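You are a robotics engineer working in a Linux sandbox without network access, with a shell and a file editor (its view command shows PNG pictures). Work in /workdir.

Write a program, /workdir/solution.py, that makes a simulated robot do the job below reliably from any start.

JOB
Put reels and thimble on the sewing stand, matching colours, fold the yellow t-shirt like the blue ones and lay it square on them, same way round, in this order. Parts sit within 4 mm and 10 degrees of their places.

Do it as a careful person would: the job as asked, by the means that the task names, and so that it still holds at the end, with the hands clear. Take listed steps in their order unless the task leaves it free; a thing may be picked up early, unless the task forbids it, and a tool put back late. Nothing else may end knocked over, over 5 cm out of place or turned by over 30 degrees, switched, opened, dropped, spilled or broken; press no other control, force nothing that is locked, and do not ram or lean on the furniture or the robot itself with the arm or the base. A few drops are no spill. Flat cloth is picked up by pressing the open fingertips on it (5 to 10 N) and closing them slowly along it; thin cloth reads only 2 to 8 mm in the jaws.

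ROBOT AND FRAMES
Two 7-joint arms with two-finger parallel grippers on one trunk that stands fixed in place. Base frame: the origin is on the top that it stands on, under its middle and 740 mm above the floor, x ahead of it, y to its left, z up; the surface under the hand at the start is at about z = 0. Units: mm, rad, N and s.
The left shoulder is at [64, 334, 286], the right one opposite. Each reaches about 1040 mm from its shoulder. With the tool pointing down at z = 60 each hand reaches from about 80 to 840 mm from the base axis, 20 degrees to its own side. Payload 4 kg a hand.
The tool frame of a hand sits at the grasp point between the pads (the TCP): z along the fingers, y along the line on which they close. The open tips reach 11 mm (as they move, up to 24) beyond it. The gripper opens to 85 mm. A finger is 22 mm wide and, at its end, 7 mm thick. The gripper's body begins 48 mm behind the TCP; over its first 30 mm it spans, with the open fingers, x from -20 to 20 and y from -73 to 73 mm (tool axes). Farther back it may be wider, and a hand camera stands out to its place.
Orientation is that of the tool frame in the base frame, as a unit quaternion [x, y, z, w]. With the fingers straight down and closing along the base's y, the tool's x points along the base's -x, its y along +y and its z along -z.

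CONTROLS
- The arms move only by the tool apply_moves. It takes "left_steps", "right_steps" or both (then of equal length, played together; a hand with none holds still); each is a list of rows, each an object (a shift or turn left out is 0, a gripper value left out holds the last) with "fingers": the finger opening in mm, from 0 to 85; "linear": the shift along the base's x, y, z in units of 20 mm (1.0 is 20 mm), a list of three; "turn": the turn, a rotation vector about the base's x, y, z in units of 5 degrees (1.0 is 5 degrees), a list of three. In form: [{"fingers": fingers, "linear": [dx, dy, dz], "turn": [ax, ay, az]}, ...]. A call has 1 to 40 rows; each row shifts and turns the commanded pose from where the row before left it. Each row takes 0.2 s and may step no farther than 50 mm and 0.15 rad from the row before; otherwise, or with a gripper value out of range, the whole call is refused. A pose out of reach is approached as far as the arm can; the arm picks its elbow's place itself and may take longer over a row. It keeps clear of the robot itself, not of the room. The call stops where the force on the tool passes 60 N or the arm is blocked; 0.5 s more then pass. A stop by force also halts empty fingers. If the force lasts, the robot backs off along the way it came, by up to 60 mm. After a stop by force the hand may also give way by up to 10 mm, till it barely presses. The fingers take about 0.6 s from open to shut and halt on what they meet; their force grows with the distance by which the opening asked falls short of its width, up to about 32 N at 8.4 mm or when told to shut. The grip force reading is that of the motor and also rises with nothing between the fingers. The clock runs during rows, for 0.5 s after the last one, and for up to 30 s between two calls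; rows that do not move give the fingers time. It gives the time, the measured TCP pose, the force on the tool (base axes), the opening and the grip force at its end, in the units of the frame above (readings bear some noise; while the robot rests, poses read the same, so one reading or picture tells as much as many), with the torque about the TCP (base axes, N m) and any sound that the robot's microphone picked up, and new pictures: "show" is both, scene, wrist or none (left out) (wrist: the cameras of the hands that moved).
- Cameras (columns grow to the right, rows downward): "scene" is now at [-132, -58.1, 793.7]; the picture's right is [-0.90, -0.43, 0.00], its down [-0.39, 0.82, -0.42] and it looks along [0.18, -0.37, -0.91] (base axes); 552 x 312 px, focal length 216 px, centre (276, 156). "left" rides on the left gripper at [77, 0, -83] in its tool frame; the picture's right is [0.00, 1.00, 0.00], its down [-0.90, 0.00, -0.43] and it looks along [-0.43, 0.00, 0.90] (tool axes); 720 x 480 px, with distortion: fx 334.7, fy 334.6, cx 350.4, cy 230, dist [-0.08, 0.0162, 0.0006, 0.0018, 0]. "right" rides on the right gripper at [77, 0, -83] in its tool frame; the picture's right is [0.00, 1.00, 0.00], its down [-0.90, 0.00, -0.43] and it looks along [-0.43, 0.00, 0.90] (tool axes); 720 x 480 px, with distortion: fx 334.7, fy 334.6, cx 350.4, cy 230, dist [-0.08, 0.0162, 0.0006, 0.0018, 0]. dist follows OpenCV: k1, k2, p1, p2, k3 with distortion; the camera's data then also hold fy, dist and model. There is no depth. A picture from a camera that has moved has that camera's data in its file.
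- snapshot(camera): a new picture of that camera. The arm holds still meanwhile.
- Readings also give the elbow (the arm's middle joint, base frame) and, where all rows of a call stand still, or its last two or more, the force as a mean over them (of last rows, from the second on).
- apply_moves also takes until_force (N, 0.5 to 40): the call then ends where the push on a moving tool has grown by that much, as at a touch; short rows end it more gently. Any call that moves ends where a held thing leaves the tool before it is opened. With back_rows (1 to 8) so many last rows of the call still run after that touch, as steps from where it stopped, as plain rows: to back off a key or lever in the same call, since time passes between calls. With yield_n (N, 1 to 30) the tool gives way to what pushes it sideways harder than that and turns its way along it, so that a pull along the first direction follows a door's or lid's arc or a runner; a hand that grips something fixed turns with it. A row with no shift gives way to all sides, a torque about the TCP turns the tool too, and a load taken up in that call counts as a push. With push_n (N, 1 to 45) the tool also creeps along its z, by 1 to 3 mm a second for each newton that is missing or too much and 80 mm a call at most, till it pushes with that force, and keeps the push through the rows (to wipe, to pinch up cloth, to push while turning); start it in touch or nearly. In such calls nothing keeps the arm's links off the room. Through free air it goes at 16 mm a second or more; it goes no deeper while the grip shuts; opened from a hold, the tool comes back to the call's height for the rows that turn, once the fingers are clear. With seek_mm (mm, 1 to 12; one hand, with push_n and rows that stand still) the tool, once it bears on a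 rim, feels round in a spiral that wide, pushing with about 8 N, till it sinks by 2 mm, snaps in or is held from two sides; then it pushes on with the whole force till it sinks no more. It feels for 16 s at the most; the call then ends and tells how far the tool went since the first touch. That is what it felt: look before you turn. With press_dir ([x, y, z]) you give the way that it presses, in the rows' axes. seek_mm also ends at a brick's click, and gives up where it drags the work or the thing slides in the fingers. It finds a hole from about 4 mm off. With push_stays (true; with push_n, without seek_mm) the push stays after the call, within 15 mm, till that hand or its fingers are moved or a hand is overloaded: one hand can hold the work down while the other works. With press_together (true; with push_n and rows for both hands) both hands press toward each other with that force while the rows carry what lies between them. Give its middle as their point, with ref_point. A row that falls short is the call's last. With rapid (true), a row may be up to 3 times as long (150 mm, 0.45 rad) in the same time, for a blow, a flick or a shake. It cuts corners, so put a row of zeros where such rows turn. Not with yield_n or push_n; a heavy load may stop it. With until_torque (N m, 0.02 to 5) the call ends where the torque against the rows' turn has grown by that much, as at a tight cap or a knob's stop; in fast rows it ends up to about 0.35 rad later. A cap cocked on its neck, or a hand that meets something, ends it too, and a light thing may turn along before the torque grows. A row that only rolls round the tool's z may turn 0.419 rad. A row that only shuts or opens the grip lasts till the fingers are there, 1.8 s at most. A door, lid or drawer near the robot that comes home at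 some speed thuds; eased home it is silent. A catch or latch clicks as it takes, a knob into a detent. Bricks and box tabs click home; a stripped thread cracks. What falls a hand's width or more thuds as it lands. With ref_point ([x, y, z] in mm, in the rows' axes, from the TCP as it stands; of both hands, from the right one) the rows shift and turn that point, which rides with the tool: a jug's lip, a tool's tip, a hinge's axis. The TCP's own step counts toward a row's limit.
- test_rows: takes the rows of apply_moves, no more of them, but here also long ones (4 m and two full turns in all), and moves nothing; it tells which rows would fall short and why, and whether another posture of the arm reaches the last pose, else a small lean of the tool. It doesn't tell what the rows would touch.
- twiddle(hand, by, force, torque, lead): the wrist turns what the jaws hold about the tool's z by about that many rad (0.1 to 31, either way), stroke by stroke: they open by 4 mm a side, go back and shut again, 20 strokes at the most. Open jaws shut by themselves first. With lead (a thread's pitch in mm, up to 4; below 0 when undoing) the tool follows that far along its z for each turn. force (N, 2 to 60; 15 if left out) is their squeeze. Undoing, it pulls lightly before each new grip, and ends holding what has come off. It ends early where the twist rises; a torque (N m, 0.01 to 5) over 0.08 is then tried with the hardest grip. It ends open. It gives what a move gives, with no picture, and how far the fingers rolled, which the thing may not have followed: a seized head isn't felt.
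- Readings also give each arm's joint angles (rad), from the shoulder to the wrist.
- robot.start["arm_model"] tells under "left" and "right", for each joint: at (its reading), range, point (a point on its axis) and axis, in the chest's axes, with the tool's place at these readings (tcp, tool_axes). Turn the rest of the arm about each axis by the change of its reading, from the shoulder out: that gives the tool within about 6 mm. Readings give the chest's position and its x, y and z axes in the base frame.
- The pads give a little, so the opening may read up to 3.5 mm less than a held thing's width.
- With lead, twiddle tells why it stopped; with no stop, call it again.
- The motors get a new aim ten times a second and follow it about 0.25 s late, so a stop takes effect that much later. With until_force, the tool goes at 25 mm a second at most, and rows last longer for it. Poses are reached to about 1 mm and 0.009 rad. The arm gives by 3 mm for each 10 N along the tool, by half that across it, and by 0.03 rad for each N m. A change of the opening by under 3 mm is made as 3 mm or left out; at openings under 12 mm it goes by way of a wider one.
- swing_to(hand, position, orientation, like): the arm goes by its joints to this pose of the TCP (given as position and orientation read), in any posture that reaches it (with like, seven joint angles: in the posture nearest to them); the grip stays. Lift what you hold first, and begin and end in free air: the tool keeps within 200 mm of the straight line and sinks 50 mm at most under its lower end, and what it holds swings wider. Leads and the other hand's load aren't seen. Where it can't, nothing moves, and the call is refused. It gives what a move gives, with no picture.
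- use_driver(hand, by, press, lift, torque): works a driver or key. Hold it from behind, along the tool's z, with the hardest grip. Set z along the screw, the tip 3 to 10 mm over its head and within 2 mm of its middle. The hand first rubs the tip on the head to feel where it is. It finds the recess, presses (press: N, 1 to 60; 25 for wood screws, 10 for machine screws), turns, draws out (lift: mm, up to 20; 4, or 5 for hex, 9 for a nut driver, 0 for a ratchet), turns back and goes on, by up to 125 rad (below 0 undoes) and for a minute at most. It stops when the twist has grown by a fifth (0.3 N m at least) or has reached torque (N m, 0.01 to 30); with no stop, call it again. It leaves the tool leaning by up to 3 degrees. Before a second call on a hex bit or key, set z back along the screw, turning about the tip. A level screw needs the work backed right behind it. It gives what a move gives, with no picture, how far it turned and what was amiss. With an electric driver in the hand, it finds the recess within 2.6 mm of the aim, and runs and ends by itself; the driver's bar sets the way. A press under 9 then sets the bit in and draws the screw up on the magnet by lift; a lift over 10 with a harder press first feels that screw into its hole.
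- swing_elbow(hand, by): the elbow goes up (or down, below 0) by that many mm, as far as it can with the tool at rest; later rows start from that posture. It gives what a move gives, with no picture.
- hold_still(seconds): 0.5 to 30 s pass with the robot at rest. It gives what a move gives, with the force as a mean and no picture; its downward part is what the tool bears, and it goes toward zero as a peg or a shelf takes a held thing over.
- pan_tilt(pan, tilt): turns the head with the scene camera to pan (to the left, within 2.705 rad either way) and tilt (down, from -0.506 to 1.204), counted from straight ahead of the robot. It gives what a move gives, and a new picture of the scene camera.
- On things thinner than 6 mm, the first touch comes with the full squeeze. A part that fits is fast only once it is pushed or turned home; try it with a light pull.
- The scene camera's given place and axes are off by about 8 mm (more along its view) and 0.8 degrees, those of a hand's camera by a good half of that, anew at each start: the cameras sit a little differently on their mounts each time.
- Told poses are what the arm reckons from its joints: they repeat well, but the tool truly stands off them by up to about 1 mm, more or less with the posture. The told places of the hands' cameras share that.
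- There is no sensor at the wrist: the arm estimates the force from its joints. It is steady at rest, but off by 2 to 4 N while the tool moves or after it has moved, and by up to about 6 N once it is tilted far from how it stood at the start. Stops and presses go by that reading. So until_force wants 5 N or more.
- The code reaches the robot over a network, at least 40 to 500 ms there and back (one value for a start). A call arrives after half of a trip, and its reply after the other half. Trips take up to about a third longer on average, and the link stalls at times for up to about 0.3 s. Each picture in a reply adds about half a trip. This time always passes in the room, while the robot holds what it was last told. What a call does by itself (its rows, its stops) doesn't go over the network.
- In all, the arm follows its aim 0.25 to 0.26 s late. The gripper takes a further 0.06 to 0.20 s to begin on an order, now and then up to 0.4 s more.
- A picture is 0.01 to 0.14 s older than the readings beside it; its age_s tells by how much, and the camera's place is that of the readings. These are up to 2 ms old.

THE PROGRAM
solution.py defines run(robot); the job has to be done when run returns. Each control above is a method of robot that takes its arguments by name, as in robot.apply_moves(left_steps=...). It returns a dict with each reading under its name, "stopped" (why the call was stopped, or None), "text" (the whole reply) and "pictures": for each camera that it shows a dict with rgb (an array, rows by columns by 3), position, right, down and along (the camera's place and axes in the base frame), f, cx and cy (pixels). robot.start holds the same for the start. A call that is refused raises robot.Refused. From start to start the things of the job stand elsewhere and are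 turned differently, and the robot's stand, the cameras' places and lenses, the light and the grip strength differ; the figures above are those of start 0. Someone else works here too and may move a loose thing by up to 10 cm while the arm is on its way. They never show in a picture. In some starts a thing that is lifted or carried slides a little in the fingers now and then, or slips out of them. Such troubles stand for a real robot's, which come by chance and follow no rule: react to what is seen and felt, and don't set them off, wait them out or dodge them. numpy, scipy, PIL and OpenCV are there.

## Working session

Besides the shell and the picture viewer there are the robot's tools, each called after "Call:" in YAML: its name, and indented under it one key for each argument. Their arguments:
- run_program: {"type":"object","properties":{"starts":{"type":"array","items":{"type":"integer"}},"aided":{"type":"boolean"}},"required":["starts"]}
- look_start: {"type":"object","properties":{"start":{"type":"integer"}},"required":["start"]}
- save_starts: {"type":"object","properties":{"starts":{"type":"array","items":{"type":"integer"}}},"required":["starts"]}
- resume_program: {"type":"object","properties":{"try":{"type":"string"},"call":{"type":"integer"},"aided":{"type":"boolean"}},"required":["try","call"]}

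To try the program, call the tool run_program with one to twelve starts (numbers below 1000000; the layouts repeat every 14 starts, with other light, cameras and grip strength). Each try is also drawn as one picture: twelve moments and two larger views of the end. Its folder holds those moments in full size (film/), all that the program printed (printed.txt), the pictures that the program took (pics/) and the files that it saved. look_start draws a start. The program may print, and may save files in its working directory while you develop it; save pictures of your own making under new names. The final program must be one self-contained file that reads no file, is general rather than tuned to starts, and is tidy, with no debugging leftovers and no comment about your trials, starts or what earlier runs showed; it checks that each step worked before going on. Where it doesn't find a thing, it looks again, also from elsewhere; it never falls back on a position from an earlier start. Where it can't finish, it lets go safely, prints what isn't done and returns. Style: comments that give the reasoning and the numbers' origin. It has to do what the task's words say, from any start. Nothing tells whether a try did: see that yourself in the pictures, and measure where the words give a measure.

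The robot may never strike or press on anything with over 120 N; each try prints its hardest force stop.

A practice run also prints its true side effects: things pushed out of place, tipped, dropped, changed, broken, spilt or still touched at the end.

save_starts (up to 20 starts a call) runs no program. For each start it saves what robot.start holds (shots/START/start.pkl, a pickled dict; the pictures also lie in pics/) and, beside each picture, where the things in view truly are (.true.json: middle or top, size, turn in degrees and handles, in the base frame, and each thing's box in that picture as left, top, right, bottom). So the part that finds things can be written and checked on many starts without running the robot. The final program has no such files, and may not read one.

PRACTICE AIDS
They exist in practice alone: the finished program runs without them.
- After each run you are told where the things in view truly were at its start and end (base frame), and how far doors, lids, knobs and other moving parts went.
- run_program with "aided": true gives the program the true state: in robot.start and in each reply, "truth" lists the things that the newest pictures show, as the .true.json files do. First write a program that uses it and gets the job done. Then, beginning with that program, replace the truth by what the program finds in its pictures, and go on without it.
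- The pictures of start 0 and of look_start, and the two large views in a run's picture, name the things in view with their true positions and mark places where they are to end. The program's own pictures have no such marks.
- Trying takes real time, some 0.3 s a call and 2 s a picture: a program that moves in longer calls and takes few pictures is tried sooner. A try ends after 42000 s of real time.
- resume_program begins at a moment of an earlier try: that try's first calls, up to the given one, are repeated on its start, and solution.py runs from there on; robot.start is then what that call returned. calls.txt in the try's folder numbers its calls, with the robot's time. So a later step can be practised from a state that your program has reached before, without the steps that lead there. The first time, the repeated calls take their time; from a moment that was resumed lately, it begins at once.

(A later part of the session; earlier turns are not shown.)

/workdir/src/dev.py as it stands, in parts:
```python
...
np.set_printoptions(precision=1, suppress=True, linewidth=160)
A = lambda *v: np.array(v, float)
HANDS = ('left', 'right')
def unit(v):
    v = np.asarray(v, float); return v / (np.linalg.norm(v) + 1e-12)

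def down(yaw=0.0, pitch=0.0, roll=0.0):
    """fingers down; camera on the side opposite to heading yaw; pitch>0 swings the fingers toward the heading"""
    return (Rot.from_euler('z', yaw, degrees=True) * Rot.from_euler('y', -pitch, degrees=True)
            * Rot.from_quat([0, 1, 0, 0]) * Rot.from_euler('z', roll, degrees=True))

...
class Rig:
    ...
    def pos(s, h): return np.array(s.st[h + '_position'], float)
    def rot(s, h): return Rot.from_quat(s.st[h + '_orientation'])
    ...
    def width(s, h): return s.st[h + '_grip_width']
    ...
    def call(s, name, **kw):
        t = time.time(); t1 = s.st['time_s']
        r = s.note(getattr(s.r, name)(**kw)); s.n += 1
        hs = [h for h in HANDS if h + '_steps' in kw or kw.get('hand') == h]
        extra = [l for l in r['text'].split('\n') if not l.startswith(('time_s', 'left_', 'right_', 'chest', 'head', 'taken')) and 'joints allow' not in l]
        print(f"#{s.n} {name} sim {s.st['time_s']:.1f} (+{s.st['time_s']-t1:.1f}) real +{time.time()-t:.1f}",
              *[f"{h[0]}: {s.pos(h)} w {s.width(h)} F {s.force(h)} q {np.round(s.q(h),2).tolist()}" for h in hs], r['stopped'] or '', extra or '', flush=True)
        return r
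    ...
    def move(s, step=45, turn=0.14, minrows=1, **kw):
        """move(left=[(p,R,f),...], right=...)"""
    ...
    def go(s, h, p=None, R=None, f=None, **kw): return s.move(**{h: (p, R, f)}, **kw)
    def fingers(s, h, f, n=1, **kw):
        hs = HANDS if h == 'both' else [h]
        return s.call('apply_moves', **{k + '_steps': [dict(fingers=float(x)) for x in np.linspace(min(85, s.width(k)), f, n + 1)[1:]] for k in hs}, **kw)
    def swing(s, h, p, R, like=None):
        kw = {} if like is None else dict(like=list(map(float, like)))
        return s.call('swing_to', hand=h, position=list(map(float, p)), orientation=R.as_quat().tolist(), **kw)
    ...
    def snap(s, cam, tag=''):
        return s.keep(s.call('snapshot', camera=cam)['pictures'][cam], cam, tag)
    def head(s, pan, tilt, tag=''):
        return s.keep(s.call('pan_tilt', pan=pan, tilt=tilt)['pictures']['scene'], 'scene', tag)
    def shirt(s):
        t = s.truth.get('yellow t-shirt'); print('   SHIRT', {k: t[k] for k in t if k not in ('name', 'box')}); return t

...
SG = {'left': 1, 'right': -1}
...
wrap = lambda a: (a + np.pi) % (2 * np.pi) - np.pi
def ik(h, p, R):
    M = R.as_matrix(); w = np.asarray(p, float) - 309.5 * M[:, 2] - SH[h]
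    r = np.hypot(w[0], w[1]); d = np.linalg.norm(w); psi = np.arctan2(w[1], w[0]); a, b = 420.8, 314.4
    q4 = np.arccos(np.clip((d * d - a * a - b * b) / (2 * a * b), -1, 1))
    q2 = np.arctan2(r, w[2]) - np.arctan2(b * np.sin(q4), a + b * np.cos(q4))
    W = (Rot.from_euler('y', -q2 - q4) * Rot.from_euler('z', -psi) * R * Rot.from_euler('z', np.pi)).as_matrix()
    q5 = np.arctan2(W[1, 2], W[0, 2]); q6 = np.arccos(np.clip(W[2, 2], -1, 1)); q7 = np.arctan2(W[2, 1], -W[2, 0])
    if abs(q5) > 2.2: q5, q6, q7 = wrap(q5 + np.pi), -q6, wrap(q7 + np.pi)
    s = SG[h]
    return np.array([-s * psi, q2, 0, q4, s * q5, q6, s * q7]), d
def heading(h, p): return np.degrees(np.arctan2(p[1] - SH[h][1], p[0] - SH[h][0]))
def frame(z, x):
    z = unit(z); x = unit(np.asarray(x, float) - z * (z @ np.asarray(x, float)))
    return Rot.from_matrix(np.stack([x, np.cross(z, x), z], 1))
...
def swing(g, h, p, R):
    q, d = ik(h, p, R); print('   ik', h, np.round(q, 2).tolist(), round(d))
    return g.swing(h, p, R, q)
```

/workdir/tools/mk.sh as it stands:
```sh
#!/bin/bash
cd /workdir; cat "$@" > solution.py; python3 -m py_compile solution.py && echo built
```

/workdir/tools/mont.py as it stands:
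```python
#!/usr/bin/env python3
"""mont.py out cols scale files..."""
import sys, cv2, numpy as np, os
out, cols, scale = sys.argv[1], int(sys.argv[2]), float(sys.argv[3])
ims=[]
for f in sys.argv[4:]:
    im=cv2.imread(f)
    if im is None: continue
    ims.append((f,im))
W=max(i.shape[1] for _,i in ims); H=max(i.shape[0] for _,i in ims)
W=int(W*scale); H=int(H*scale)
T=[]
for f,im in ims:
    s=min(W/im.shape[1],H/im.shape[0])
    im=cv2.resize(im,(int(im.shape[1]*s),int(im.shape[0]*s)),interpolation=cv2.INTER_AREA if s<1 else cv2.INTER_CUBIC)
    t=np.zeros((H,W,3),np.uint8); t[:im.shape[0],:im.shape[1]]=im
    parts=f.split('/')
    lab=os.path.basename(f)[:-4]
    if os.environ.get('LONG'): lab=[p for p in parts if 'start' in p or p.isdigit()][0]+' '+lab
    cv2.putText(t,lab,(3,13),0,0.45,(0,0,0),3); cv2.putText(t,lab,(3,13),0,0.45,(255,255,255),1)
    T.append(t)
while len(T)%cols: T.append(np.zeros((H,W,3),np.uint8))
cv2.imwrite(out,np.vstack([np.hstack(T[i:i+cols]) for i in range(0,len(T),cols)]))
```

View /workdir/pics/m.png

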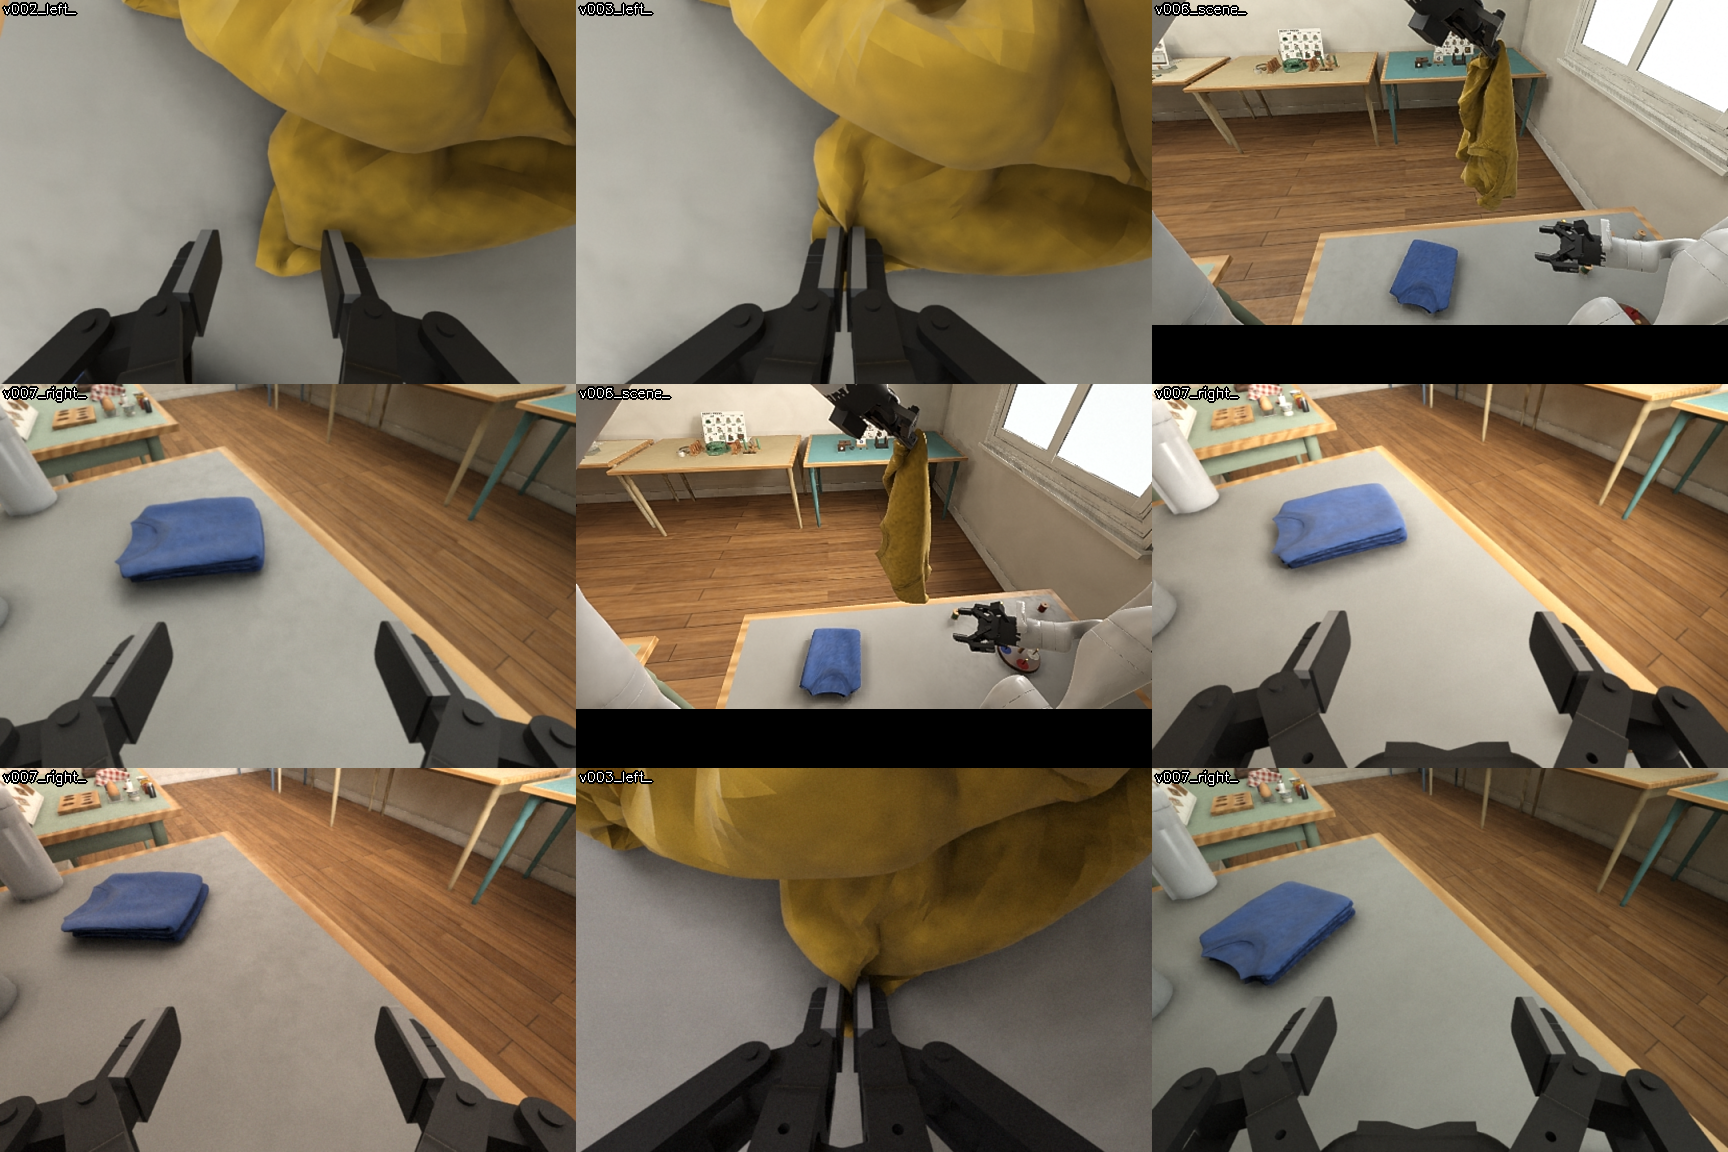

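```bash
cd /workdir && python3 - <<'EOF'
s=open('src/dev.py').read()
s=s.replace("A = lambda *v", "import builtins\n_LOG = []\ndef print(*a, **k):\n    if not os.path.exists('.link'): return builtins.print(*a, **k)\n    if not _LOG: _LOG.append(open('log.txt', 'w'))\n    k.pop('flush', None); builtins.print(*a, file=_LOG[0], flush=True, **k)\nA = lambda *v",1)
s=s.replace("    if abs(q5) > 2.2: q5, q6, q7","    if abs(q5) > 2.8: q5, q6, q7")
open('src/dev.py','w').write(s)
EOF
cat > exp/e3.py <<'EOF'

def side(h, back=0, tilt=0):
    s = SG[h]; b, t = np.radians(back), np.radians(tilt)
    return frame([-np.sin(b) * np.cos(t), -s * np.cos(b) * np.cos(t), -np.sin(t)], [0, 0, -1])
def corner(g, i):
    g.snap('scene'); return np.array(g.shirt()['own_corners'][i])
def run(robot):
    g = Rig(robot)
    t = g.shirt(); c = np.array(t['centre']); tip = np.array(t['corners'][3]); u = unit((tip - c) * A(1, 1, 0))
    g.head(-0.2, 0.6)
    h, o = 'left', 'right'
    p = tip - 18 * u
    H = A(370, -200, 720)
    swing(g, o, H + A(0, -220, -400), side(o))
    R = min([down(heading(h, p), 10, r) for r in (90, -90)], key=lambda R: (R * side(h).inv()).magnitude() + abs(ik(h, p, R)[0][6] - ik(h, H, side(h))[0][6]))
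    swing(g, h, [p[0], p[1], 130], R)
    g.go(h, [p[0], p[1], 40], f=45)
    g.go(h, [p[0], p[1], 10], step=5, until_force=6)
    g.fingers(h, 0, 1)
    g.move(**{h: [([p[0], p[1], 250],), (H, side(h))]})
    g.call('hold_still', seconds=1)
    g.snap(o)
    a = corner(g, 0)
    g.go(o, a + A(0, -100, 10), f=60); g.snap(o)
    g.go(o, a + A(0, 0, 10)); g.snap(o)
    g.fingers(o, 0); g.snap(o)
    g.move(left=(H + A(0, 160, -200),), right=(H + A(0, -160, -200),))
    corner(g, 0)
    g.move(left=(H + A(0, 200, -300),), right=(H + A(0, -60, -50),))
    g.fingers(h, 60)
    g.move(left=(H + A(0, 260, -300),), right=(H,))
    g.call('hold_still', seconds=1.5)
    g.snap(h)
    b = corner(g, 1)
    g.go(h, b + A(0, 100, 0)); g.snap(h)
    b = corner(g, 1)
    g.go(h, b + A(0, 0, 0)); g.snap(h)
    g.fingers(h, 0); g.snap(h)
    d = np.linalg.norm(g.pos(h) - g.pos(o)); print('d', d)
    g.move(left=(H + A(0, d / 2, -200),), right=(H + A(0, -d / 2, -200),))
    g.call('hold_still', seconds=1)
    corner(g, 0)
EOF
tools/mk.sh src/dev.py exp/e3.py
```

```text
built
```

Call:
run_program:
  starts: [9,1,6,12,2,3,13,4]
  aided: true

```text
start 9: the program ran to its end; ended at 59 s after 34 calls; force stops 0; side effects: mended tee is still touched; picture: runs/006_start9/film.png
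truly, at the start (base frame, mm): sewing stand middle [121.0, -562.0, 31.0], turned 94.0 degrees; green thread reel middle [297.0, -531.0, 19.0], turned 175.0 degrees; blue thread reel middle [355.0, -482.0, 19.0], turned 116.0 degrees; red thread reel middle [406.0, -682.0, 19.0], turned 169.0 degrees; white thread reel middle [397.0, -800.0, 19.0], turned 21.0 degrees; brass thimble middle [485.0, -548.0, 12.0], turned -42.0 degrees; yellow t-shirt middle [354.0, -326.0, 33.0], its own corners (two of the hem, then the upper outer ends) [[364.0, -392.0, 2.0], [376.0, -361.0, 1.0], [321.0, -260.0, 1.0], [397.0, -398.0, 1.0]], the middle of its top edge [329.0, -377.0, 31.0], 21% lying open; leaflet middle [-82.0, -668.0, 133.0], turned 90.0 degrees; folded blue t-shirt middle [330.0, -2.0, 31.0], turned 69.0 degrees; folded blue t-shirt middle [336.0, 1.0, 10.0], turned 66.0 degrees
truly, at the end (base frame, mm): sewing stand middle [121.0, -562.0, 31.0], turned 94.0 degrees; green thread reel middle [297.0, -531.0, 19.0], turned 175.0 degrees; blue thread reel middle [355.0, -482.0, 19.0], turned 116.0 degrees; red thread reel middle [406.0, -682.0, 19.0], turned 169.0 degrees; white thread reel middle [397.0, -800.0, 19.0], turned 21.0 degrees; brass thimble middle [485.0, -548.0, 12.0], turned -42.0 degrees; yellow t-shirt middle [356.0, -185.0, 471.0], its own corners (two of the hem, then the upper outer ends) [[370.0, -303.0, 510.0], [387.0, -148.0, 453.0], [397.0, -144.0, 326.0], [368.0, -311.0, 505.0]], the middle of its top edge [359.0, -214.0, 353.0], 14% lying open

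start 1: the program ran to its end; ended at 52 s after 34 calls; force stops 0; side effects: mended tee is still touched; picture: runs/006_start1/film.png
truly, at the start (base frame, mm): sewing stand middle [282.0, -581.0, 31.0], turned -64.0 degrees; green thread reel middle [447.0, -422.0, 19.0], turned 62.0 degrees; blue thread reel middle [315.0, -786.0, 19.0], turned 93.0 degrees; red thread reel middle [443.0, -778.0, 19.0], turned 87.0 degrees; white thread reel middle [356.0, -716.0, 19.0], turned -21.0 degrees; brass thimble middle [478.0, -621.0, 12.0], turned 67.0 degrees; yellow t-shirt middle [345.0, -308.0, 33.0], its own corners (two of the hem, then the upper outer ends) [[338.0, -374.0, 2.0], [358.0, -347.0, 1.0], [329.0, -235.0, 1.0], [368.0, -388.0, 1.0]], the middle of its top edge [308.0, -351.0, 30.0], 21% lying open; folded blue t-shirt middle [317.0, 47.0, 31.0], turned 82.0 degrees; leaflet middle [-80.0, -657.0, 133.0], turned 88.0 degrees; folded blue t-shirt middle [319.0, 61.0, 10.0], turned 80.0 degrees
truly, at the end (base frame, mm): sewing stand middle [282.0, -581.0, 31.0], turned -64.0 degrees; green thread reel middle [447.0, -422.0, 19.0], turned 62.0 degrees; blue thread reel middle [315.0, -786.0, 19.0], turned 93.0 degrees; red thread reel middle [443.0, -778.0, 19.0], turned 87.0 degrees; white thread reel middle [356.0, -716.0, 19.0], turned -21.0 degrees; brass thimble middle [478.0, -621.0, 12.0], turned 67.0 degrees; yellow t-shirt middle [372.0, -163.0, 505.0], its own corners (two of the hem, then the upper outer ends) [[370.0, -301.0, 506.0], [408.0, -135.0, 358.0], [328.0, -163.0, 374.0], [368.0, -295.0, 511.0]], the middle of its top edge [379.0, -119.0, 536.0], 15% lying open

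start 6: the program ran to its end; ended at 61 s after 34 calls; force stops 0; side effects: mended tee is still touched; picture: runs/006_start6/film.png
truly, at the start (base frame, mm): sewing stand middle [286.0, -639.0, 31.0], turned -7.0 degrees; green thread reel middle [304.0, -800.0, 19.0], turned 168.0 degrees; blue thread reel middle [405.0, -803.0, 19.0], turned 98.0 degrees; red thread reel middle [409.0, -597.0, 19.0], turned 83.0 degrees; white thread reel middle [456.0, -529.0, 19.0], turned -166.0 degrees; brass thimble middle [423.0, -656.0, 12.0], turned 15.0 degrees; yellow t-shirt middle [310.0, -330.0, 33.0], its own corners (two of the hem, then the upper outer ends) [[323.0, -395.0, 2.0], [333.0, -363.0, 1.0], [273.0, -265.0, 1.0], [356.0, -399.0, 1.0]], the middle of its top edge [287.0, -381.0, 30.0], 21% lying open; leaflet middle [-24.0, -612.0, 133.0], turned 81.0 degrees; folded blue t-shirt middle [247.0, 104.0, 31.0], turned 57.0 degrees; folded blue t-shirt middle [255.0, 106.0, 10.0], turned 55.0 degrees
truly, at the end (base frame, mm): sewing stand middle [286.0, -639.0, 31.0], turned -7.0 degrees; green thread reel middle [304.0, -800.0, 19.0], turned 168.0 degrees; blue thread reel middle [405.0, -803.0, 19.0], turned 98.0 degrees; red thread reel middle [409.0, -597.0, 19.0], turned 83.0 degrees; white thread reel middle [456.0, -529.0, 19.0], turned -166.0 degrees; yellow t-shirt middle [357.0, -187.0, 468.0], its own corners (two of the hem, then the upper outer ends) [[371.0, -305.0, 507.0], [355.0, -156.0, 412.0], [393.0, -94.0, 330.0], [371.0, -298.0, 502.0]], the middle of its top edge [350.0, -210.0, 358.0], 15% lying open

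start 12: the program ran to its end; ended at 67 s after 34 calls; force stops 0; side effects: mended tee is still touched; picture: runs/006_start12/film.png
truly, at the start (base frame, mm): sewing stand middle [170.0, -626.0, 31.0], turned 168.0 degrees; green thread reel middle [381.0, -561.0, 19.0], turned 84.0 degrees; blue thread reel middle [402.0, -806.0, 19.0], turned 110.0 degrees; red thread reel middle [430.0, -678.0, 19.0], turned 91.0 degrees; white thread reel middle [322.0, -534.0, 19.0], turned -66.0 degrees; brass thimble middle [426.0, -447.0, 12.0], turned -107.0 degrees; yellow t-shirt middle [256.0, -331.0, 33.0], its own corners (two of the hem, then the upper outer ends) [[281.0, -392.0, 2.0], [285.0, -359.0, 1.0], [208.0, -274.0, 1.0], [314.0, -390.0, 1.0]], the middle of its top edge [244.0, -386.0, 31.0], 21% lying open; leaflet middle [-32.0, -609.0, 133.0], turned 87.0 degrees; folded blue t-shirt middle [222.0, 43.0, 31.0], turned 123.0 degrees; folded blue t-shirt middle [219.0, 54.0, 10.0], turned 121.0 degrees
truly, at the end (base frame, mm): sewing stand middle [170.0, -626.0, 31.0], turned 168.0 degrees; green thread reel middle [381.0, -561.0, 19.0], turned 84.0 degrees; blue thread reel middle [402.0, -806.0, 19.0], turned 110.0 degrees; red thread reel middle [430.0, -678.0, 19.0], turned 91.0 degrees; white thread reel middle [322.0, -534.0, 19.0], turned -66.0 degrees; yellow t-shirt middle [366.0, -166.0, 486.0], its own corners (two of the hem, then the upper outer ends) [[371.0, -303.0, 512.0], [391.0, -92.0, 404.0], [390.0, -147.0, 358.0], [376.0, -291.0, 497.0]], the middle of its top edge [336.0, -173.0, 391.0], 15% lying open

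start 2: the program ran to its end; ended at 61 s after 34 calls; force stops 0; side effects: mended tee is still touched; picture: runs/006_start2/film.png
truly, at the start (base frame, mm): sewing stand middle [153.0, -624.0, 31.0], turned 89.0 degrees; green thread reel middle [256.0, -412.0, 19.0], turned -67.0 degrees; blue thread reel middle [310.0, -438.0, 19.0], turned -79.0 degrees; red thread reel middle [265.0, -666.0, 19.0], turned 176.0 degrees; white thread reel middle [407.0, -468.0, 19.0], turned -24.0 degrees; brass thimble middle [314.0, -604.0, 12.0], turned 59.0 degrees; yellow t-shirt middle [270.0, -225.0, 33.0], its own corners (two of the hem, then the upper outer ends) [[281.0, -291.0, 2.0], [293.0, -260.0, 1.0], [236.0, -159.0, 1.0], [314.0, -296.0, 1.0]], the middle of its top edge [246.0, -276.0, 30.0], 21% lying open; leaflet middle [-61.0, -624.0, 133.0], turned 98.0 degrees; folded blue t-shirt middle [282.0, 69.0, 31.0], turned 105.0 degrees; folded blue t-shirt middle [279.0, 71.0, 10.0], turned 102.0 degrees
truly, at the end (base frame, mm): sewing stand middle [153.0, -624.0, 31.0], turned 89.0 degrees; green thread reel middle [256.0, -412.0, 19.0], turned -67.0 degrees; blue thread reel middle [310.0, -438.0, 19.0], turned -79.0 degrees; red thread reel middle [265.0, -666.0, 19.0], turned 176.0 degrees; white thread reel middle [407.0, -468.0, 19.0], turned -24.0 degrees; yellow t-shirt middle [369.0, -177.0, 502.0], its own corners (two of the hem, then the upper outer ends) [[371.0, -315.0, 507.0], [350.0, -113.0, 391.0], [361.0, -112.0, 384.0], [370.0, -331.0, 506.0]], the middle of its top edge [402.0, -150.0, 421.0], 18% lying open

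start 3: the program ran to its end; ended at 57 s after 34 calls; force stops 4, the hardest at 96 N; side effects: none; picture: runs/006_start3/film.png
truly, at the start (base frame, mm): sewing stand middle [186.0, -593.0, 31.0], turned 161.0 degrees; green thread reel middle [411.0, -551.0, 19.0], turned -38.0 degrees; blue thread reel middle [420.0, -492.0, 19.0], turned -7.0 degrees; red thread reel middle [402.0, -640.0, 19.0], turned 117.0 degrees; white thread reel middle [457.0, -701.0, 19.0], turned -160.0 degrees; brass thimble middle [238.0, -359.0, 12.0], turned 71.0 degrees; yellow t-shirt middle [249.0, -243.0, 33.0], its own corners (two of the hem, then the upper outer ends) [[267.0, -307.0, 2.0], [275.0, -275.0, 1.0], [208.0, -181.0, 1.0], [300.0, -309.0, 1.0]], the middle of its top edge [230.0, -296.0, 30.0], 21% lying open; leaflet middle [-73.0, -654.0, 133.0], turned 88.0 degrees; folded blue t-shirt middle [231.0, -18.0, 31.0], turned 84.0 degrees; folded blue t-shirt middle [234.0, -4.0, 10.0], turned 81.0 degrees
truly, at the end (base frame, mm): sewing stand middle [186.0, -593.0, 31.0], turned 161.0 degrees; green thread reel middle [411.0, -551.0, 19.0], turned -38.0 degrees; blue thread reel middle [420.0, -492.0, 19.0], turned -7.0 degrees; red thread reel middle [402.0, -640.0, 19.0], turned 117.0 degrees; white thread reel middle [457.0, -701.0, 19.0], turned -160.0 degrees; brass thimble middle [238.0, -359.0, 12.0], turned 71.0 degrees; yellow t-shirt middle [248.0, -242.0, 32.0], its own corners (two of the hem, then the upper outer ends) [[267.0, -307.0, 2.0], [275.0, -275.0, 1.0], [206.0, -181.0, 1.0], [300.0, -309.0, 1.0]], the middle of its top edge [230.0, -295.0, 30.0], 21% lying open

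start 13: the program ran to its end; ended at 59 s after 34 calls; force stops 0; side effects: mended tee is still touched; picture: runs/006_start13/film.png
truly, at the start (base frame, mm): sewing stand middle [124.0, -625.0, 31.0], turned 120.0 degrees; green thread reel middle [440.0, -459.0, 19.0], turned -105.0 degrees; blue thread reel middle [497.0, -673.0, 19.0], turned -74.0 degrees; red thread reel middle [270.0, -578.0, 19.0], turned -141.0 degrees; white thread reel middle [355.0, -400.0, 19.0], turned 82.0 degrees; brass thimble middle [453.0, -632.0, 12.0], turned -95.0 degrees; yellow t-shirt middle [230.0, -243.0, 33.0], its own corners (two of the hem, then the upper outer ends) [[204.0, -304.0, 2.0], [231.0, -284.0, 1.0], [237.0, -169.0, 1.0], [229.0, -326.0, 1.0]], the middle of its top edge [182.0, -273.0, 31.0], 21% lying open; folded blue t-shirt middle [316.0, -3.0, 31.0], turned 76.0 degrees; folded blue t-shirt middle [320.0, 6.0, 10.0], turned 73.0 degrees
truly, at the end (base frame, mm): sewing stand middle [124.0, -625.0, 31.0], turned 120.0 degrees; green thread reel middle [440.0, -459.0, 19.0], turned -105.0 degrees; blue thread reel middle [497.0, -673.0, 19.0], turned -74.0 degrees; red thread reel middle [270.0, -578.0, 19.0], turned -141.0 degrees; white thread reel middle [355.0, -400.0, 19.0], turned 82.0 degrees; yellow t-shirt middle [378.0, -159.0, 489.0], its own corners (two of the hem, then the upper outer ends) [[371.0, -305.0, 504.0], [388.0, -182.0, 323.0], [365.0, -76.0, 333.0], [370.0, -290.0, 508.0]], the middle of its top edge [363.0, -128.0, 529.0], 15% lying open

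start 4: the program ran to its end; ended at 59 s after 34 calls; force stops 0; side effects: mended tee is still touched; picture: runs/006_start4/film.png
truly, at the start (base frame, mm): sewing stand middle [262.0, -586.0, 31.0], turned 39.0 degrees; green thread reel middle [428.0, -780.0, 19.0], turned -75.0 degrees; blue thread reel middle [462.0, -573.0, 19.0], turned -153.0 degrees; red thread reel middle [416.0, -446.0, 19.0], turned -2.0 degrees; white thread reel middle [402.0, -691.0, 19.0], turned 153.0 degrees; brass thimble middle [469.0, -623.0, 12.0], turned -167.0 degrees; yellow t-shirt middle [242.0, -334.0, 33.0], its own corners (two of the hem, then the upper outer ends) [[264.0, -397.0, 2.0], [270.0, -364.0, 1.0], [197.0, -275.0, 1.0], [297.0, -397.0, 1.0]], the middle of its top edge [227.0, -388.0, 30.0], 21% lying open; folded blue t-shirt middle [256.0, -22.0, 31.0], turned 75.0 degrees; folded blue t-shirt middle [260.0, -13.0, 10.0], turned 73.0 degrees
truly, at the end (base frame, mm): sewing stand middle [262.0, -586.0, 31.0], turned 39.0 degrees; green thread reel middle [428.0, -780.0, 19.0], turned -75.0 degrees; blue thread reel middle [462.0, -573.0, 19.0], turned -153.0 degrees; red thread reel middle [416.0, -446.0, 19.0], turned -2.0 degrees; white thread reel middle [402.0, -691.0, 19.0], turned 153.0 degrees; brass thimble middle [469.0, -623.0, 12.0], turned -167.0 degrees; yellow t-shirt middle [368.0, -163.0, 492.0], its own corners (two of the hem, then the upper outer ends) [[370.0, -287.0, 507.0], [407.0, -114.0, 371.0], [369.0, -143.0, 346.0], [368.0, -279.0, 502.0]], the middle of its top edge [322.0, -121.0, 431.0], 14% lying open
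```

```bash
cd /workdir/runs; ls -l --time-style=full-iso 006_*/solution.py 006_*/log.txt | awk '{print substr($7,1,8),$9}' | paste - -; grep -v SHIRT 006_start3/log.txt | head -12 | cut -c1-330; grep -v SHIRT 006_start9/log.txt | grep -v snapshot | cut -c1-230; ../tools/mont.py /workdir/pics/m.png 4 0.65 006_start9/v00[2-9]*.png 006_start9/v01[0-4]*.png 006_start1/v00[278]*png
```

```text
08:32:07 006_start1/log.txt	08:25:25 006_start1/solution.py
08:34:58 006_start12/log.txt	08:25:24 006_start12/solution.py
08:34:22 006_start13/log.txt	08:25:35 006_start13/solution.py
08:34:16 006_start2/log.txt	08:25:24 006_start2/solution.py
08:27:19 006_start3/log.txt	08:25:25 006_start3/solution.py
08:33:07 006_start4/log.txt	08:25:25 006_start4/solution.py
08:34:09 006_start6/log.txt	08:25:26 006_start6/solution.py
08:33:47 006_start9/log.txt	08:25:36 006_start9/solution.py
#1 pan_tilt sim 1.4 (+1.4) real +1.3  
   ik right [-0.91, 0.84, 0.0, 1.64, -0.78, 2.08, -0.45] 507
#2 swing_to sim 6.2 (+4.8) real +2.8 r: [ 370.4 -420.5  320.4] w 85.1 F [ 1.9 -0.5 -1.1] q [-0.96, 0.84, -0.08, 1.64, -0.76, 2.05, -0.49]  
   ik left [1.2, 0.53, 0.0, 1.79, -0.0, 0.65, -1.57] 467
#3 swing_to sim 18.1 (+11.9) real +6.9 l: [ 238.  -132.8  130.1] w 85.1 F [ 0.  -0.2 -1. ] q [1.22, 0.52, 0.02, 1.8, -0.02, 0.64, -1.54]  
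#4 apply_moves sim 19.3 (+1.2) real +3.1 l: [ 237.3 -132.9   39.5] w 45.2 F [-0.5 -1.7  0.2] q [1.22, 0.7, 0.02, 1.87, -0.04, 0.4, -1.53]  
#5 apply_moves sim 20.7 (+1.4) real +12.6 l: [ 237.2 -134.3   34.7] w 45.2 F [-0.9 -1.6  1.1] q [1.22, 0.71, 0.03, 1.87, -0.04, 0.39, -1.53] stopped in row 4 (left hand): the force on the tool changed by as much as was asked; the commanded pose now lies on the row's line, as far along as the tool got ["stopped in row 4 (left han
#6 apply_moves sim 22.7 (+2.0) real +21.4 l: [ 238.1 -132.9   33.8] w 0.0 F [-0.3  0.1  0. ] q [1.22, 0.71, 0.03, 1.87, -0.04, 0.39, -1.53]  
#7 apply_moves sim 27.1 (+4.4) real +19.2 l: [ 370.1 -200.1  721.2] w 0.0 F [-0.3 -1.3 -1. ] q [0.61, 0.16, -0.01, 1.35, -1.53, 0.95, -1.64]  
#8 hold_still sim 28.8 (+1.7) real +1.6  
#9 snapshot sim 28.8 (+0.0) real +1.1  
#10 snapshot sim 28.8 (+0.0) real +0.5  
#1 pan_tilt sim 1.7 (+1.7) real +1.4  
   ik right [-0.91, 0.84, 0.0, 1.64, -0.78, 2.08, -0.45] 507
#2 swing_to sim 6.4 (+4.7) real +2.9 r: [ 370.1 -419.6  320.1] w 85.2 F [ 3.  -0.5  0.5] q [-0.97, 0.84, -0.09, 1.64, -0.76, 2.04, -0.48]  
   ik left [1.07, 0.77, 0.0, 1.31, -0.0, 0.89, -1.57] 586
#3 swing_to sim 18.7 (+12.3) real +7.8 l: [ 355.4 -215.2  130.5] w 85.2 F [-0.5  1.4 -0.4] q [1.09, 0.77, 0.03, 1.31, -0.03, 0.89, -1.55]  
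#4 apply_moves sim 20.1 (+1.4) real +3.5 l: [ 355.9 -215.    40.4] w 45.2 F [1.  1.3 0.9] q [1.08, 0.89, 0.01, 1.39, -0.01, 0.69, -1.56]  
#5 apply_moves sim 21.9 (+1.8) real +15.2 l: [ 355.7 -214.8   25.5] w 45.6 F [-0.7  2.2  3.2] q [1.08, 0.92, 0.01, 1.39, -0.01, 0.66, -1.56] stopped in row 5 (left hand): the force on the tool changed by as much as was asked; the 
#6 apply_moves sim 24.1 (+2.2) real +24.8 l: [ 356.2 -215.1   26.4] w 3.6 F [0.4 1.9 0. ] q [1.08, 0.92, 0.01, 1.4, -0.01, 0.66, -1.55]  
#7 apply_moves sim 28.6 (+4.5) real +52.0 l: [ 369.9 -198.5  720.1] w 3.2 F [2.4 0.6 0.2] q [0.41, 0.17, -0.25, 1.34, -1.47, 0.92, -1.66]  
#8 hold_still sim 30.4 (+1.8) real +16.1  
#11 apply_moves sim 32.3 (+1.9) real +13.4 r: [ 410.7 -363.3  341.3] w 60.0 F [ 1.3 -0.1  0.6] q [-0.99, 0.81, -0.34, 1.68, -0.83, 1.86, -0.66]  
#13 apply_moves sim 34.3 (+2.0) real +17.8 r: [ 411.  -262.5  340.5] w 60.0 F [ 3.4 -0.8  0.9] q [-0.87, 0.73, -0.39, 1.91, -0.96, 1.66, -0.58]  
#15 apply_moves sim 36.5 (+2.2) real +22.8 r: [ 411.1 -263.   340.4] w 4.0 F [ 3.3 -0.9  0.9] q [-0.87, 0.73, -0.39, 1.91, -0.95, 1.66, -0.58]  
#17 apply_moves sim 38.8 (+2.3) real +29.4 l: [369.2 -40.1 521.2] w 3.2 F [0.3 1.2 3.5] q [0.1, 0.14, -0.1, 2.04, -1.67, 1.4, -0.96] r: [ 369.5 -360.7  520. ] w 4.0 F [ 2.  -1.1 -1.5] q [-1.33, 0.57, -0.78, 1.59, -0.95, 1.98, -1.1
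#19 apply_moves sim 41.0 (+2.2) real +24.9 l: [370.8   0.  419.7] w 3.2 F [1.4 1.4 2.4] q [0.02, 0.34, -0.05, 2.22, -1.62, 1.52, -0.59] r: [ 370.5 -259.8  670.2] w 4.0 F [ 2.6 -1.2  0.2] q [-1.5, 0.44, -1.29, 1.45, -1.15, 1.8, -1.
#20 apply_moves sim 42.4 (+1.4) real +19.0 l: [370.8  -0.2 420. ] w 60.0 F [1.4 1.3 2.5] q [0.02, 0.34, -0.05, 2.22, -1.61, 1.52, -0.59]  
#21 apply_moves sim 44.3 (+1.9) real +25.6 l: [370.   60.3 419.5] w 60.0 F [1.2 1.3 1.9] q [-0.12, 0.34, 0.02, 2.22, -1.46, 1.65, -0.58] r: [ 371.  -201.1  720.4] w 4.0 F [ 2.7  0.3 -0.3] q [-1.48, 0.33, -1.34, 1.39, -1.27, 1.75, 
#22 hold_still sim 46.6 (+2.3) real +23.5  
#25 apply_moves sim 49.1 (+2.5) real +18.7 l: [ 414.3 -126.7  500.2] w 60.0 F [0.  1.7 1.3] q [0.26, 0.32, -0.17, 1.88, -1.77, 1.2, -0.9]  
#28 apply_moves sim 51.5 (+2.4) real +19.0 l: [ 412.6 -228.   500.8] w 60.0 F [0.3 2.6 0.7] q [0.44, 0.42, -0.24, 1.72, -1.88, 0.98, -0.88]  
#30 apply_moves sim 53.8 (+2.3) real +31.6 l: [ 412.2 -227.6  501. ] w 4.0 F [0.5 2.9 1. ] q [0.44, 0.42, -0.24, 1.73, -1.89, 0.97, -0.88]  
d 224.7046505971783
#32 apply_moves sim 56.9 (+3.1) real +43.7 l: [370.3 -88.8 519.9] w 4.0 F [ 0.8 -0.4  0.5] q [0.19, 0.18, -0.17, 2.0, -1.75, 1.26, -0.94] r: [ 369.2 -311.   520. ] w 4.0 F [3.  1.2 0.1] q [-1.47, 0.64, -1.15, 1.7, -0.89, 1.72, -1.
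#33 hold_still sim 58.7 (+1.8) real +22.0  
```

View /workdir/pics/m.png

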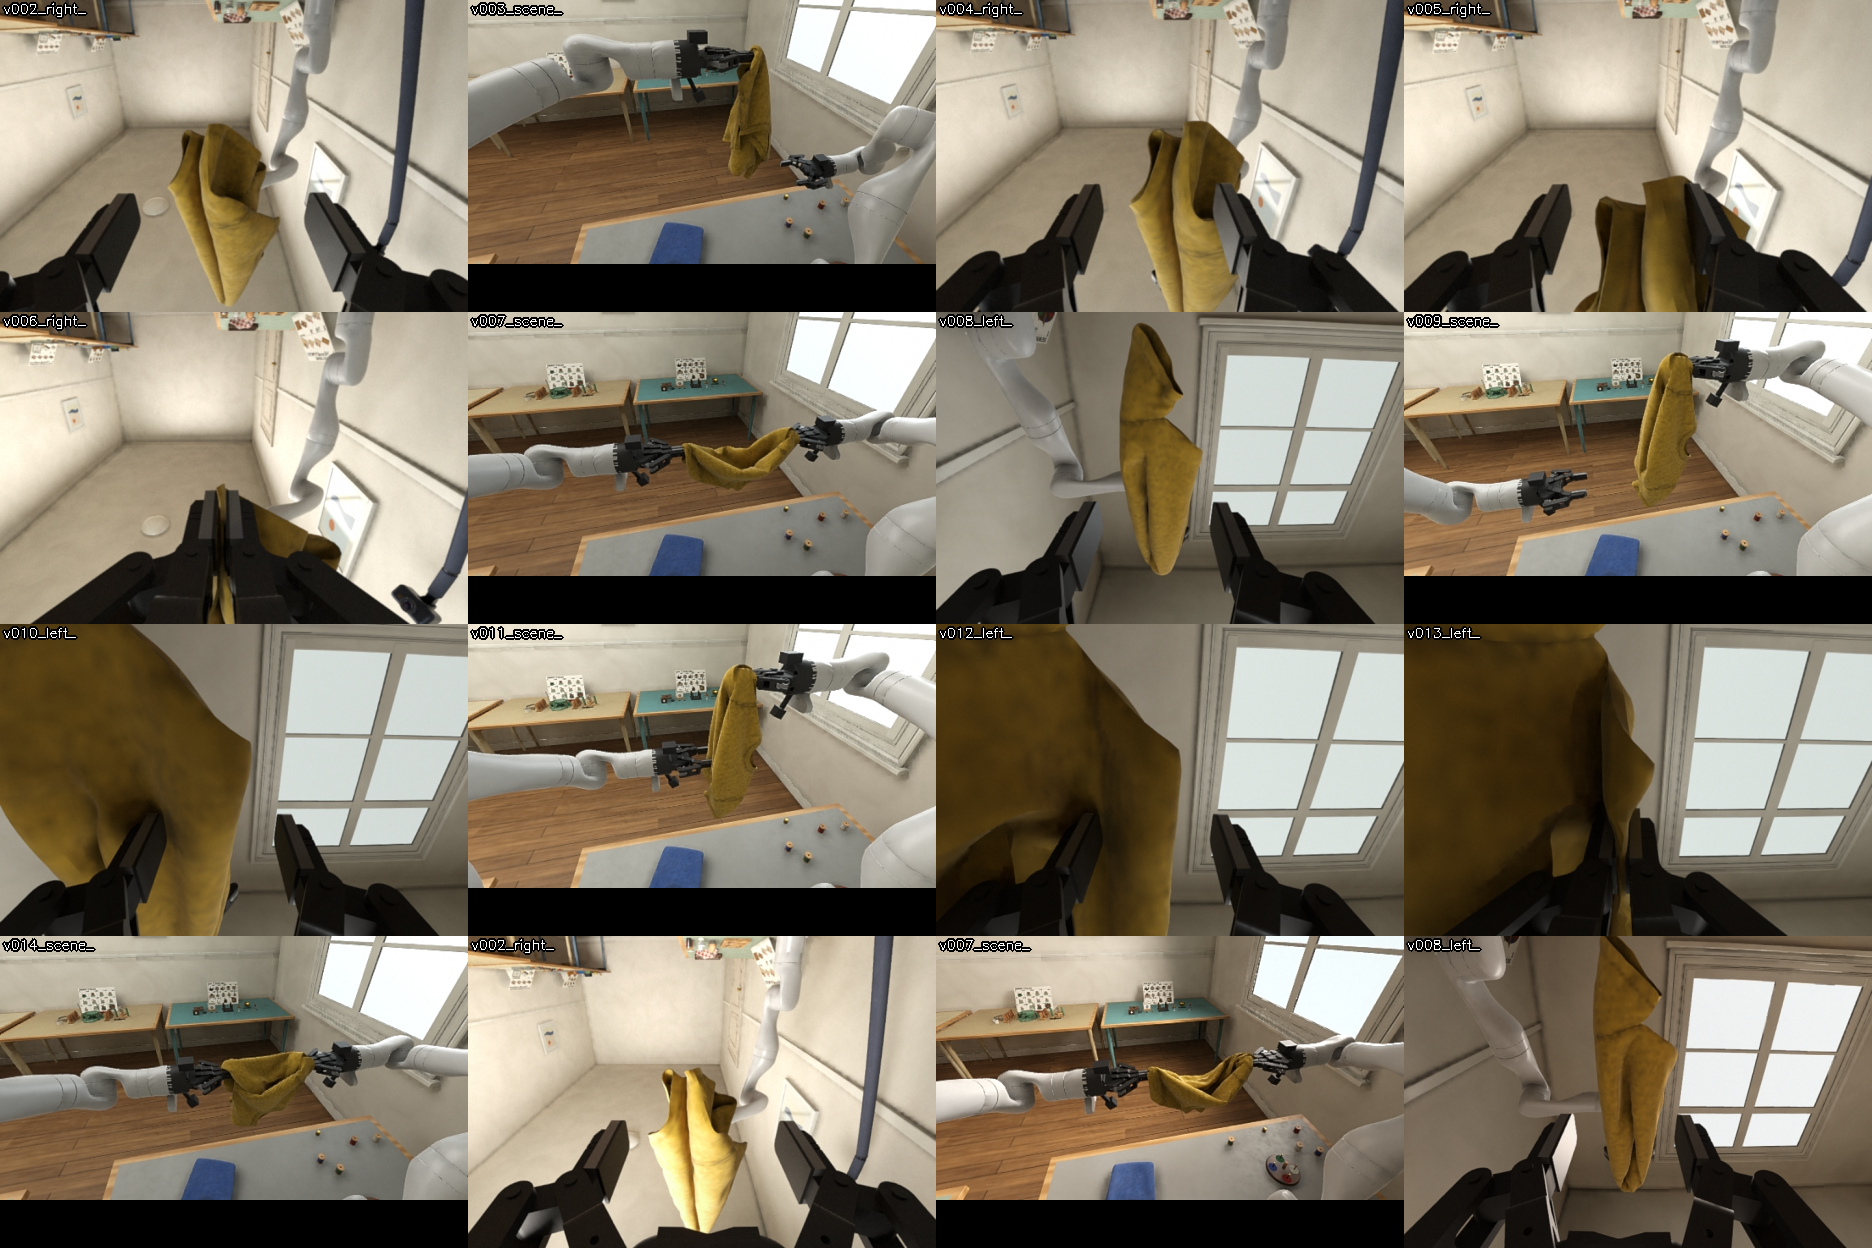

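```bash
cd /workdir && python3 - <<'EOF'
s=open('src/dev.py').read()
s=s.replace("r['stopped'] or '', extra or '', flush=True)","(r['stopped'] or '')[:90], [e[:150] for e in extra if not e.startswith('stopped')] or '', flush=True)")
s=s.replace("        print(f\"#{s.n} {name}","        if name != 'snapshot': print(f\"#{s.n} {name[:5]}")
s=s.replace("print('   SHIRT', {k: t[k] for k in t if k not in ('name', 'box')})","print('   SHIRT', np.int_(t['own_corners']).tolist(), np.int_(t['neck']).tolist(), t['lies_open'], t['top_z'])")
open('src/dev.py','w').write(s)
EOF
cat >> src/dev.py <<'EOF'
def side(h, back=0, tilt=0):
    s = SG[h]; b, t = np.radians(back), np.radians(tilt)
    return frame([-np.sin(b) * np.cos(t), -s * np.cos(b) * np.cos(t), -np.sin(t)], [np.sin(b) * np.sin(t), s * np.cos(b) * np.sin(t), -np.cos(t)])
def corner(g, i):
    g.snap('scene'); return np.array(g.shirt()['own_corners'][i])
Rz = lambda d: Rot.from_euler('z', d, degrees=True)
EOF
cat > exp/e4.py <<'EOF'

def run(robot):
    g = Rig(robot)
    t = g.shirt(); c = np.array(t['centre']); tip = np.array(t['corners'][3]); u = unit((tip - c) * A(1, 1, 0))
    g.head(-0.3, 0.8)
    h, o = 'left', 'right'
    p = tip - 18 * u
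    H = A(370, 0, 490)
    swing(g, o, H + A(0, -250, -200), side(o, 0, 20))
    swing(g, h, [p[0], p[1], 60], down(heading(h, p), 0, 180))
    g.go(h, [p[0], p[1], 35], f=45)
    g.go(h, [p[0], p[1], 10], step=5, until_force=6)
    g.fingers(h, 0, 1)
    g.move(**{h: [([p[0], p[1], 250],), (H, down(heading(h, H), 0, 180))]})
    g.snap(o)
    a = corner(g, 1); d = a - H
    turn = np.degrees(wrap(-np.pi / 2 - np.arctan2(d[1], d[0]))); print('turn', turn)
    g.go(h, None, Rz(np.clip(turn, -170, 170)) * g.rot(h), turn=0.25)
    g.call('hold_still', seconds=0.5)
    g.snap(o)
    a = corner(g, 1)
    R = side(o, 0, 20); z = R.apply([0, 0, 1])
    g.move(right=[(a - 70 * z, R, 60), (a + 5 * z,)]); g.snap(o)
    g.fingers(o, 0); g.snap(o)
    if g.width(o) < 1: return
    d = np.linalg.norm(g.pos(h) - g.pos(o)); print('d', d)
    M = A(200, -300, 420)
    g.move(left=(M + A(150, d / 2, 0), Rot.from_euler('x', -40, degrees=True) * g.rot(h)), right=(M + A(150, -d / 2, 0), side(o, 0, 70)))
    g.call('hold_still', seconds=0.5)
    corner(g, 0)
    g.move(left=(M + A(330, d / 2, -50),), right=(M + A(330, -d / 2, -50),))
    g.move(left=[(M + A(330, d / 2, -120),), (M + A(0, d / 2, -360),)], right=[(M + A(330, -d / 2, -120),), (M + A(0, -d / 2, -360), Rot.from_euler('y', 20, degrees=True) * g.rot(o))], step=30)
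    corner(g, 0)
    g.fingers('both', 50)
    g.move(left=(g.pos(h) + A(0, 50, 150),), right=(g.pos(o) + A(0, -50, 150),))
    g.go(o, [330, -350, 330], side(o, 0, 115)); g.snap(o); corner(g, 0)
EOF
tools/mk.sh src/dev.py exp/e4.py
```

```text
built
```

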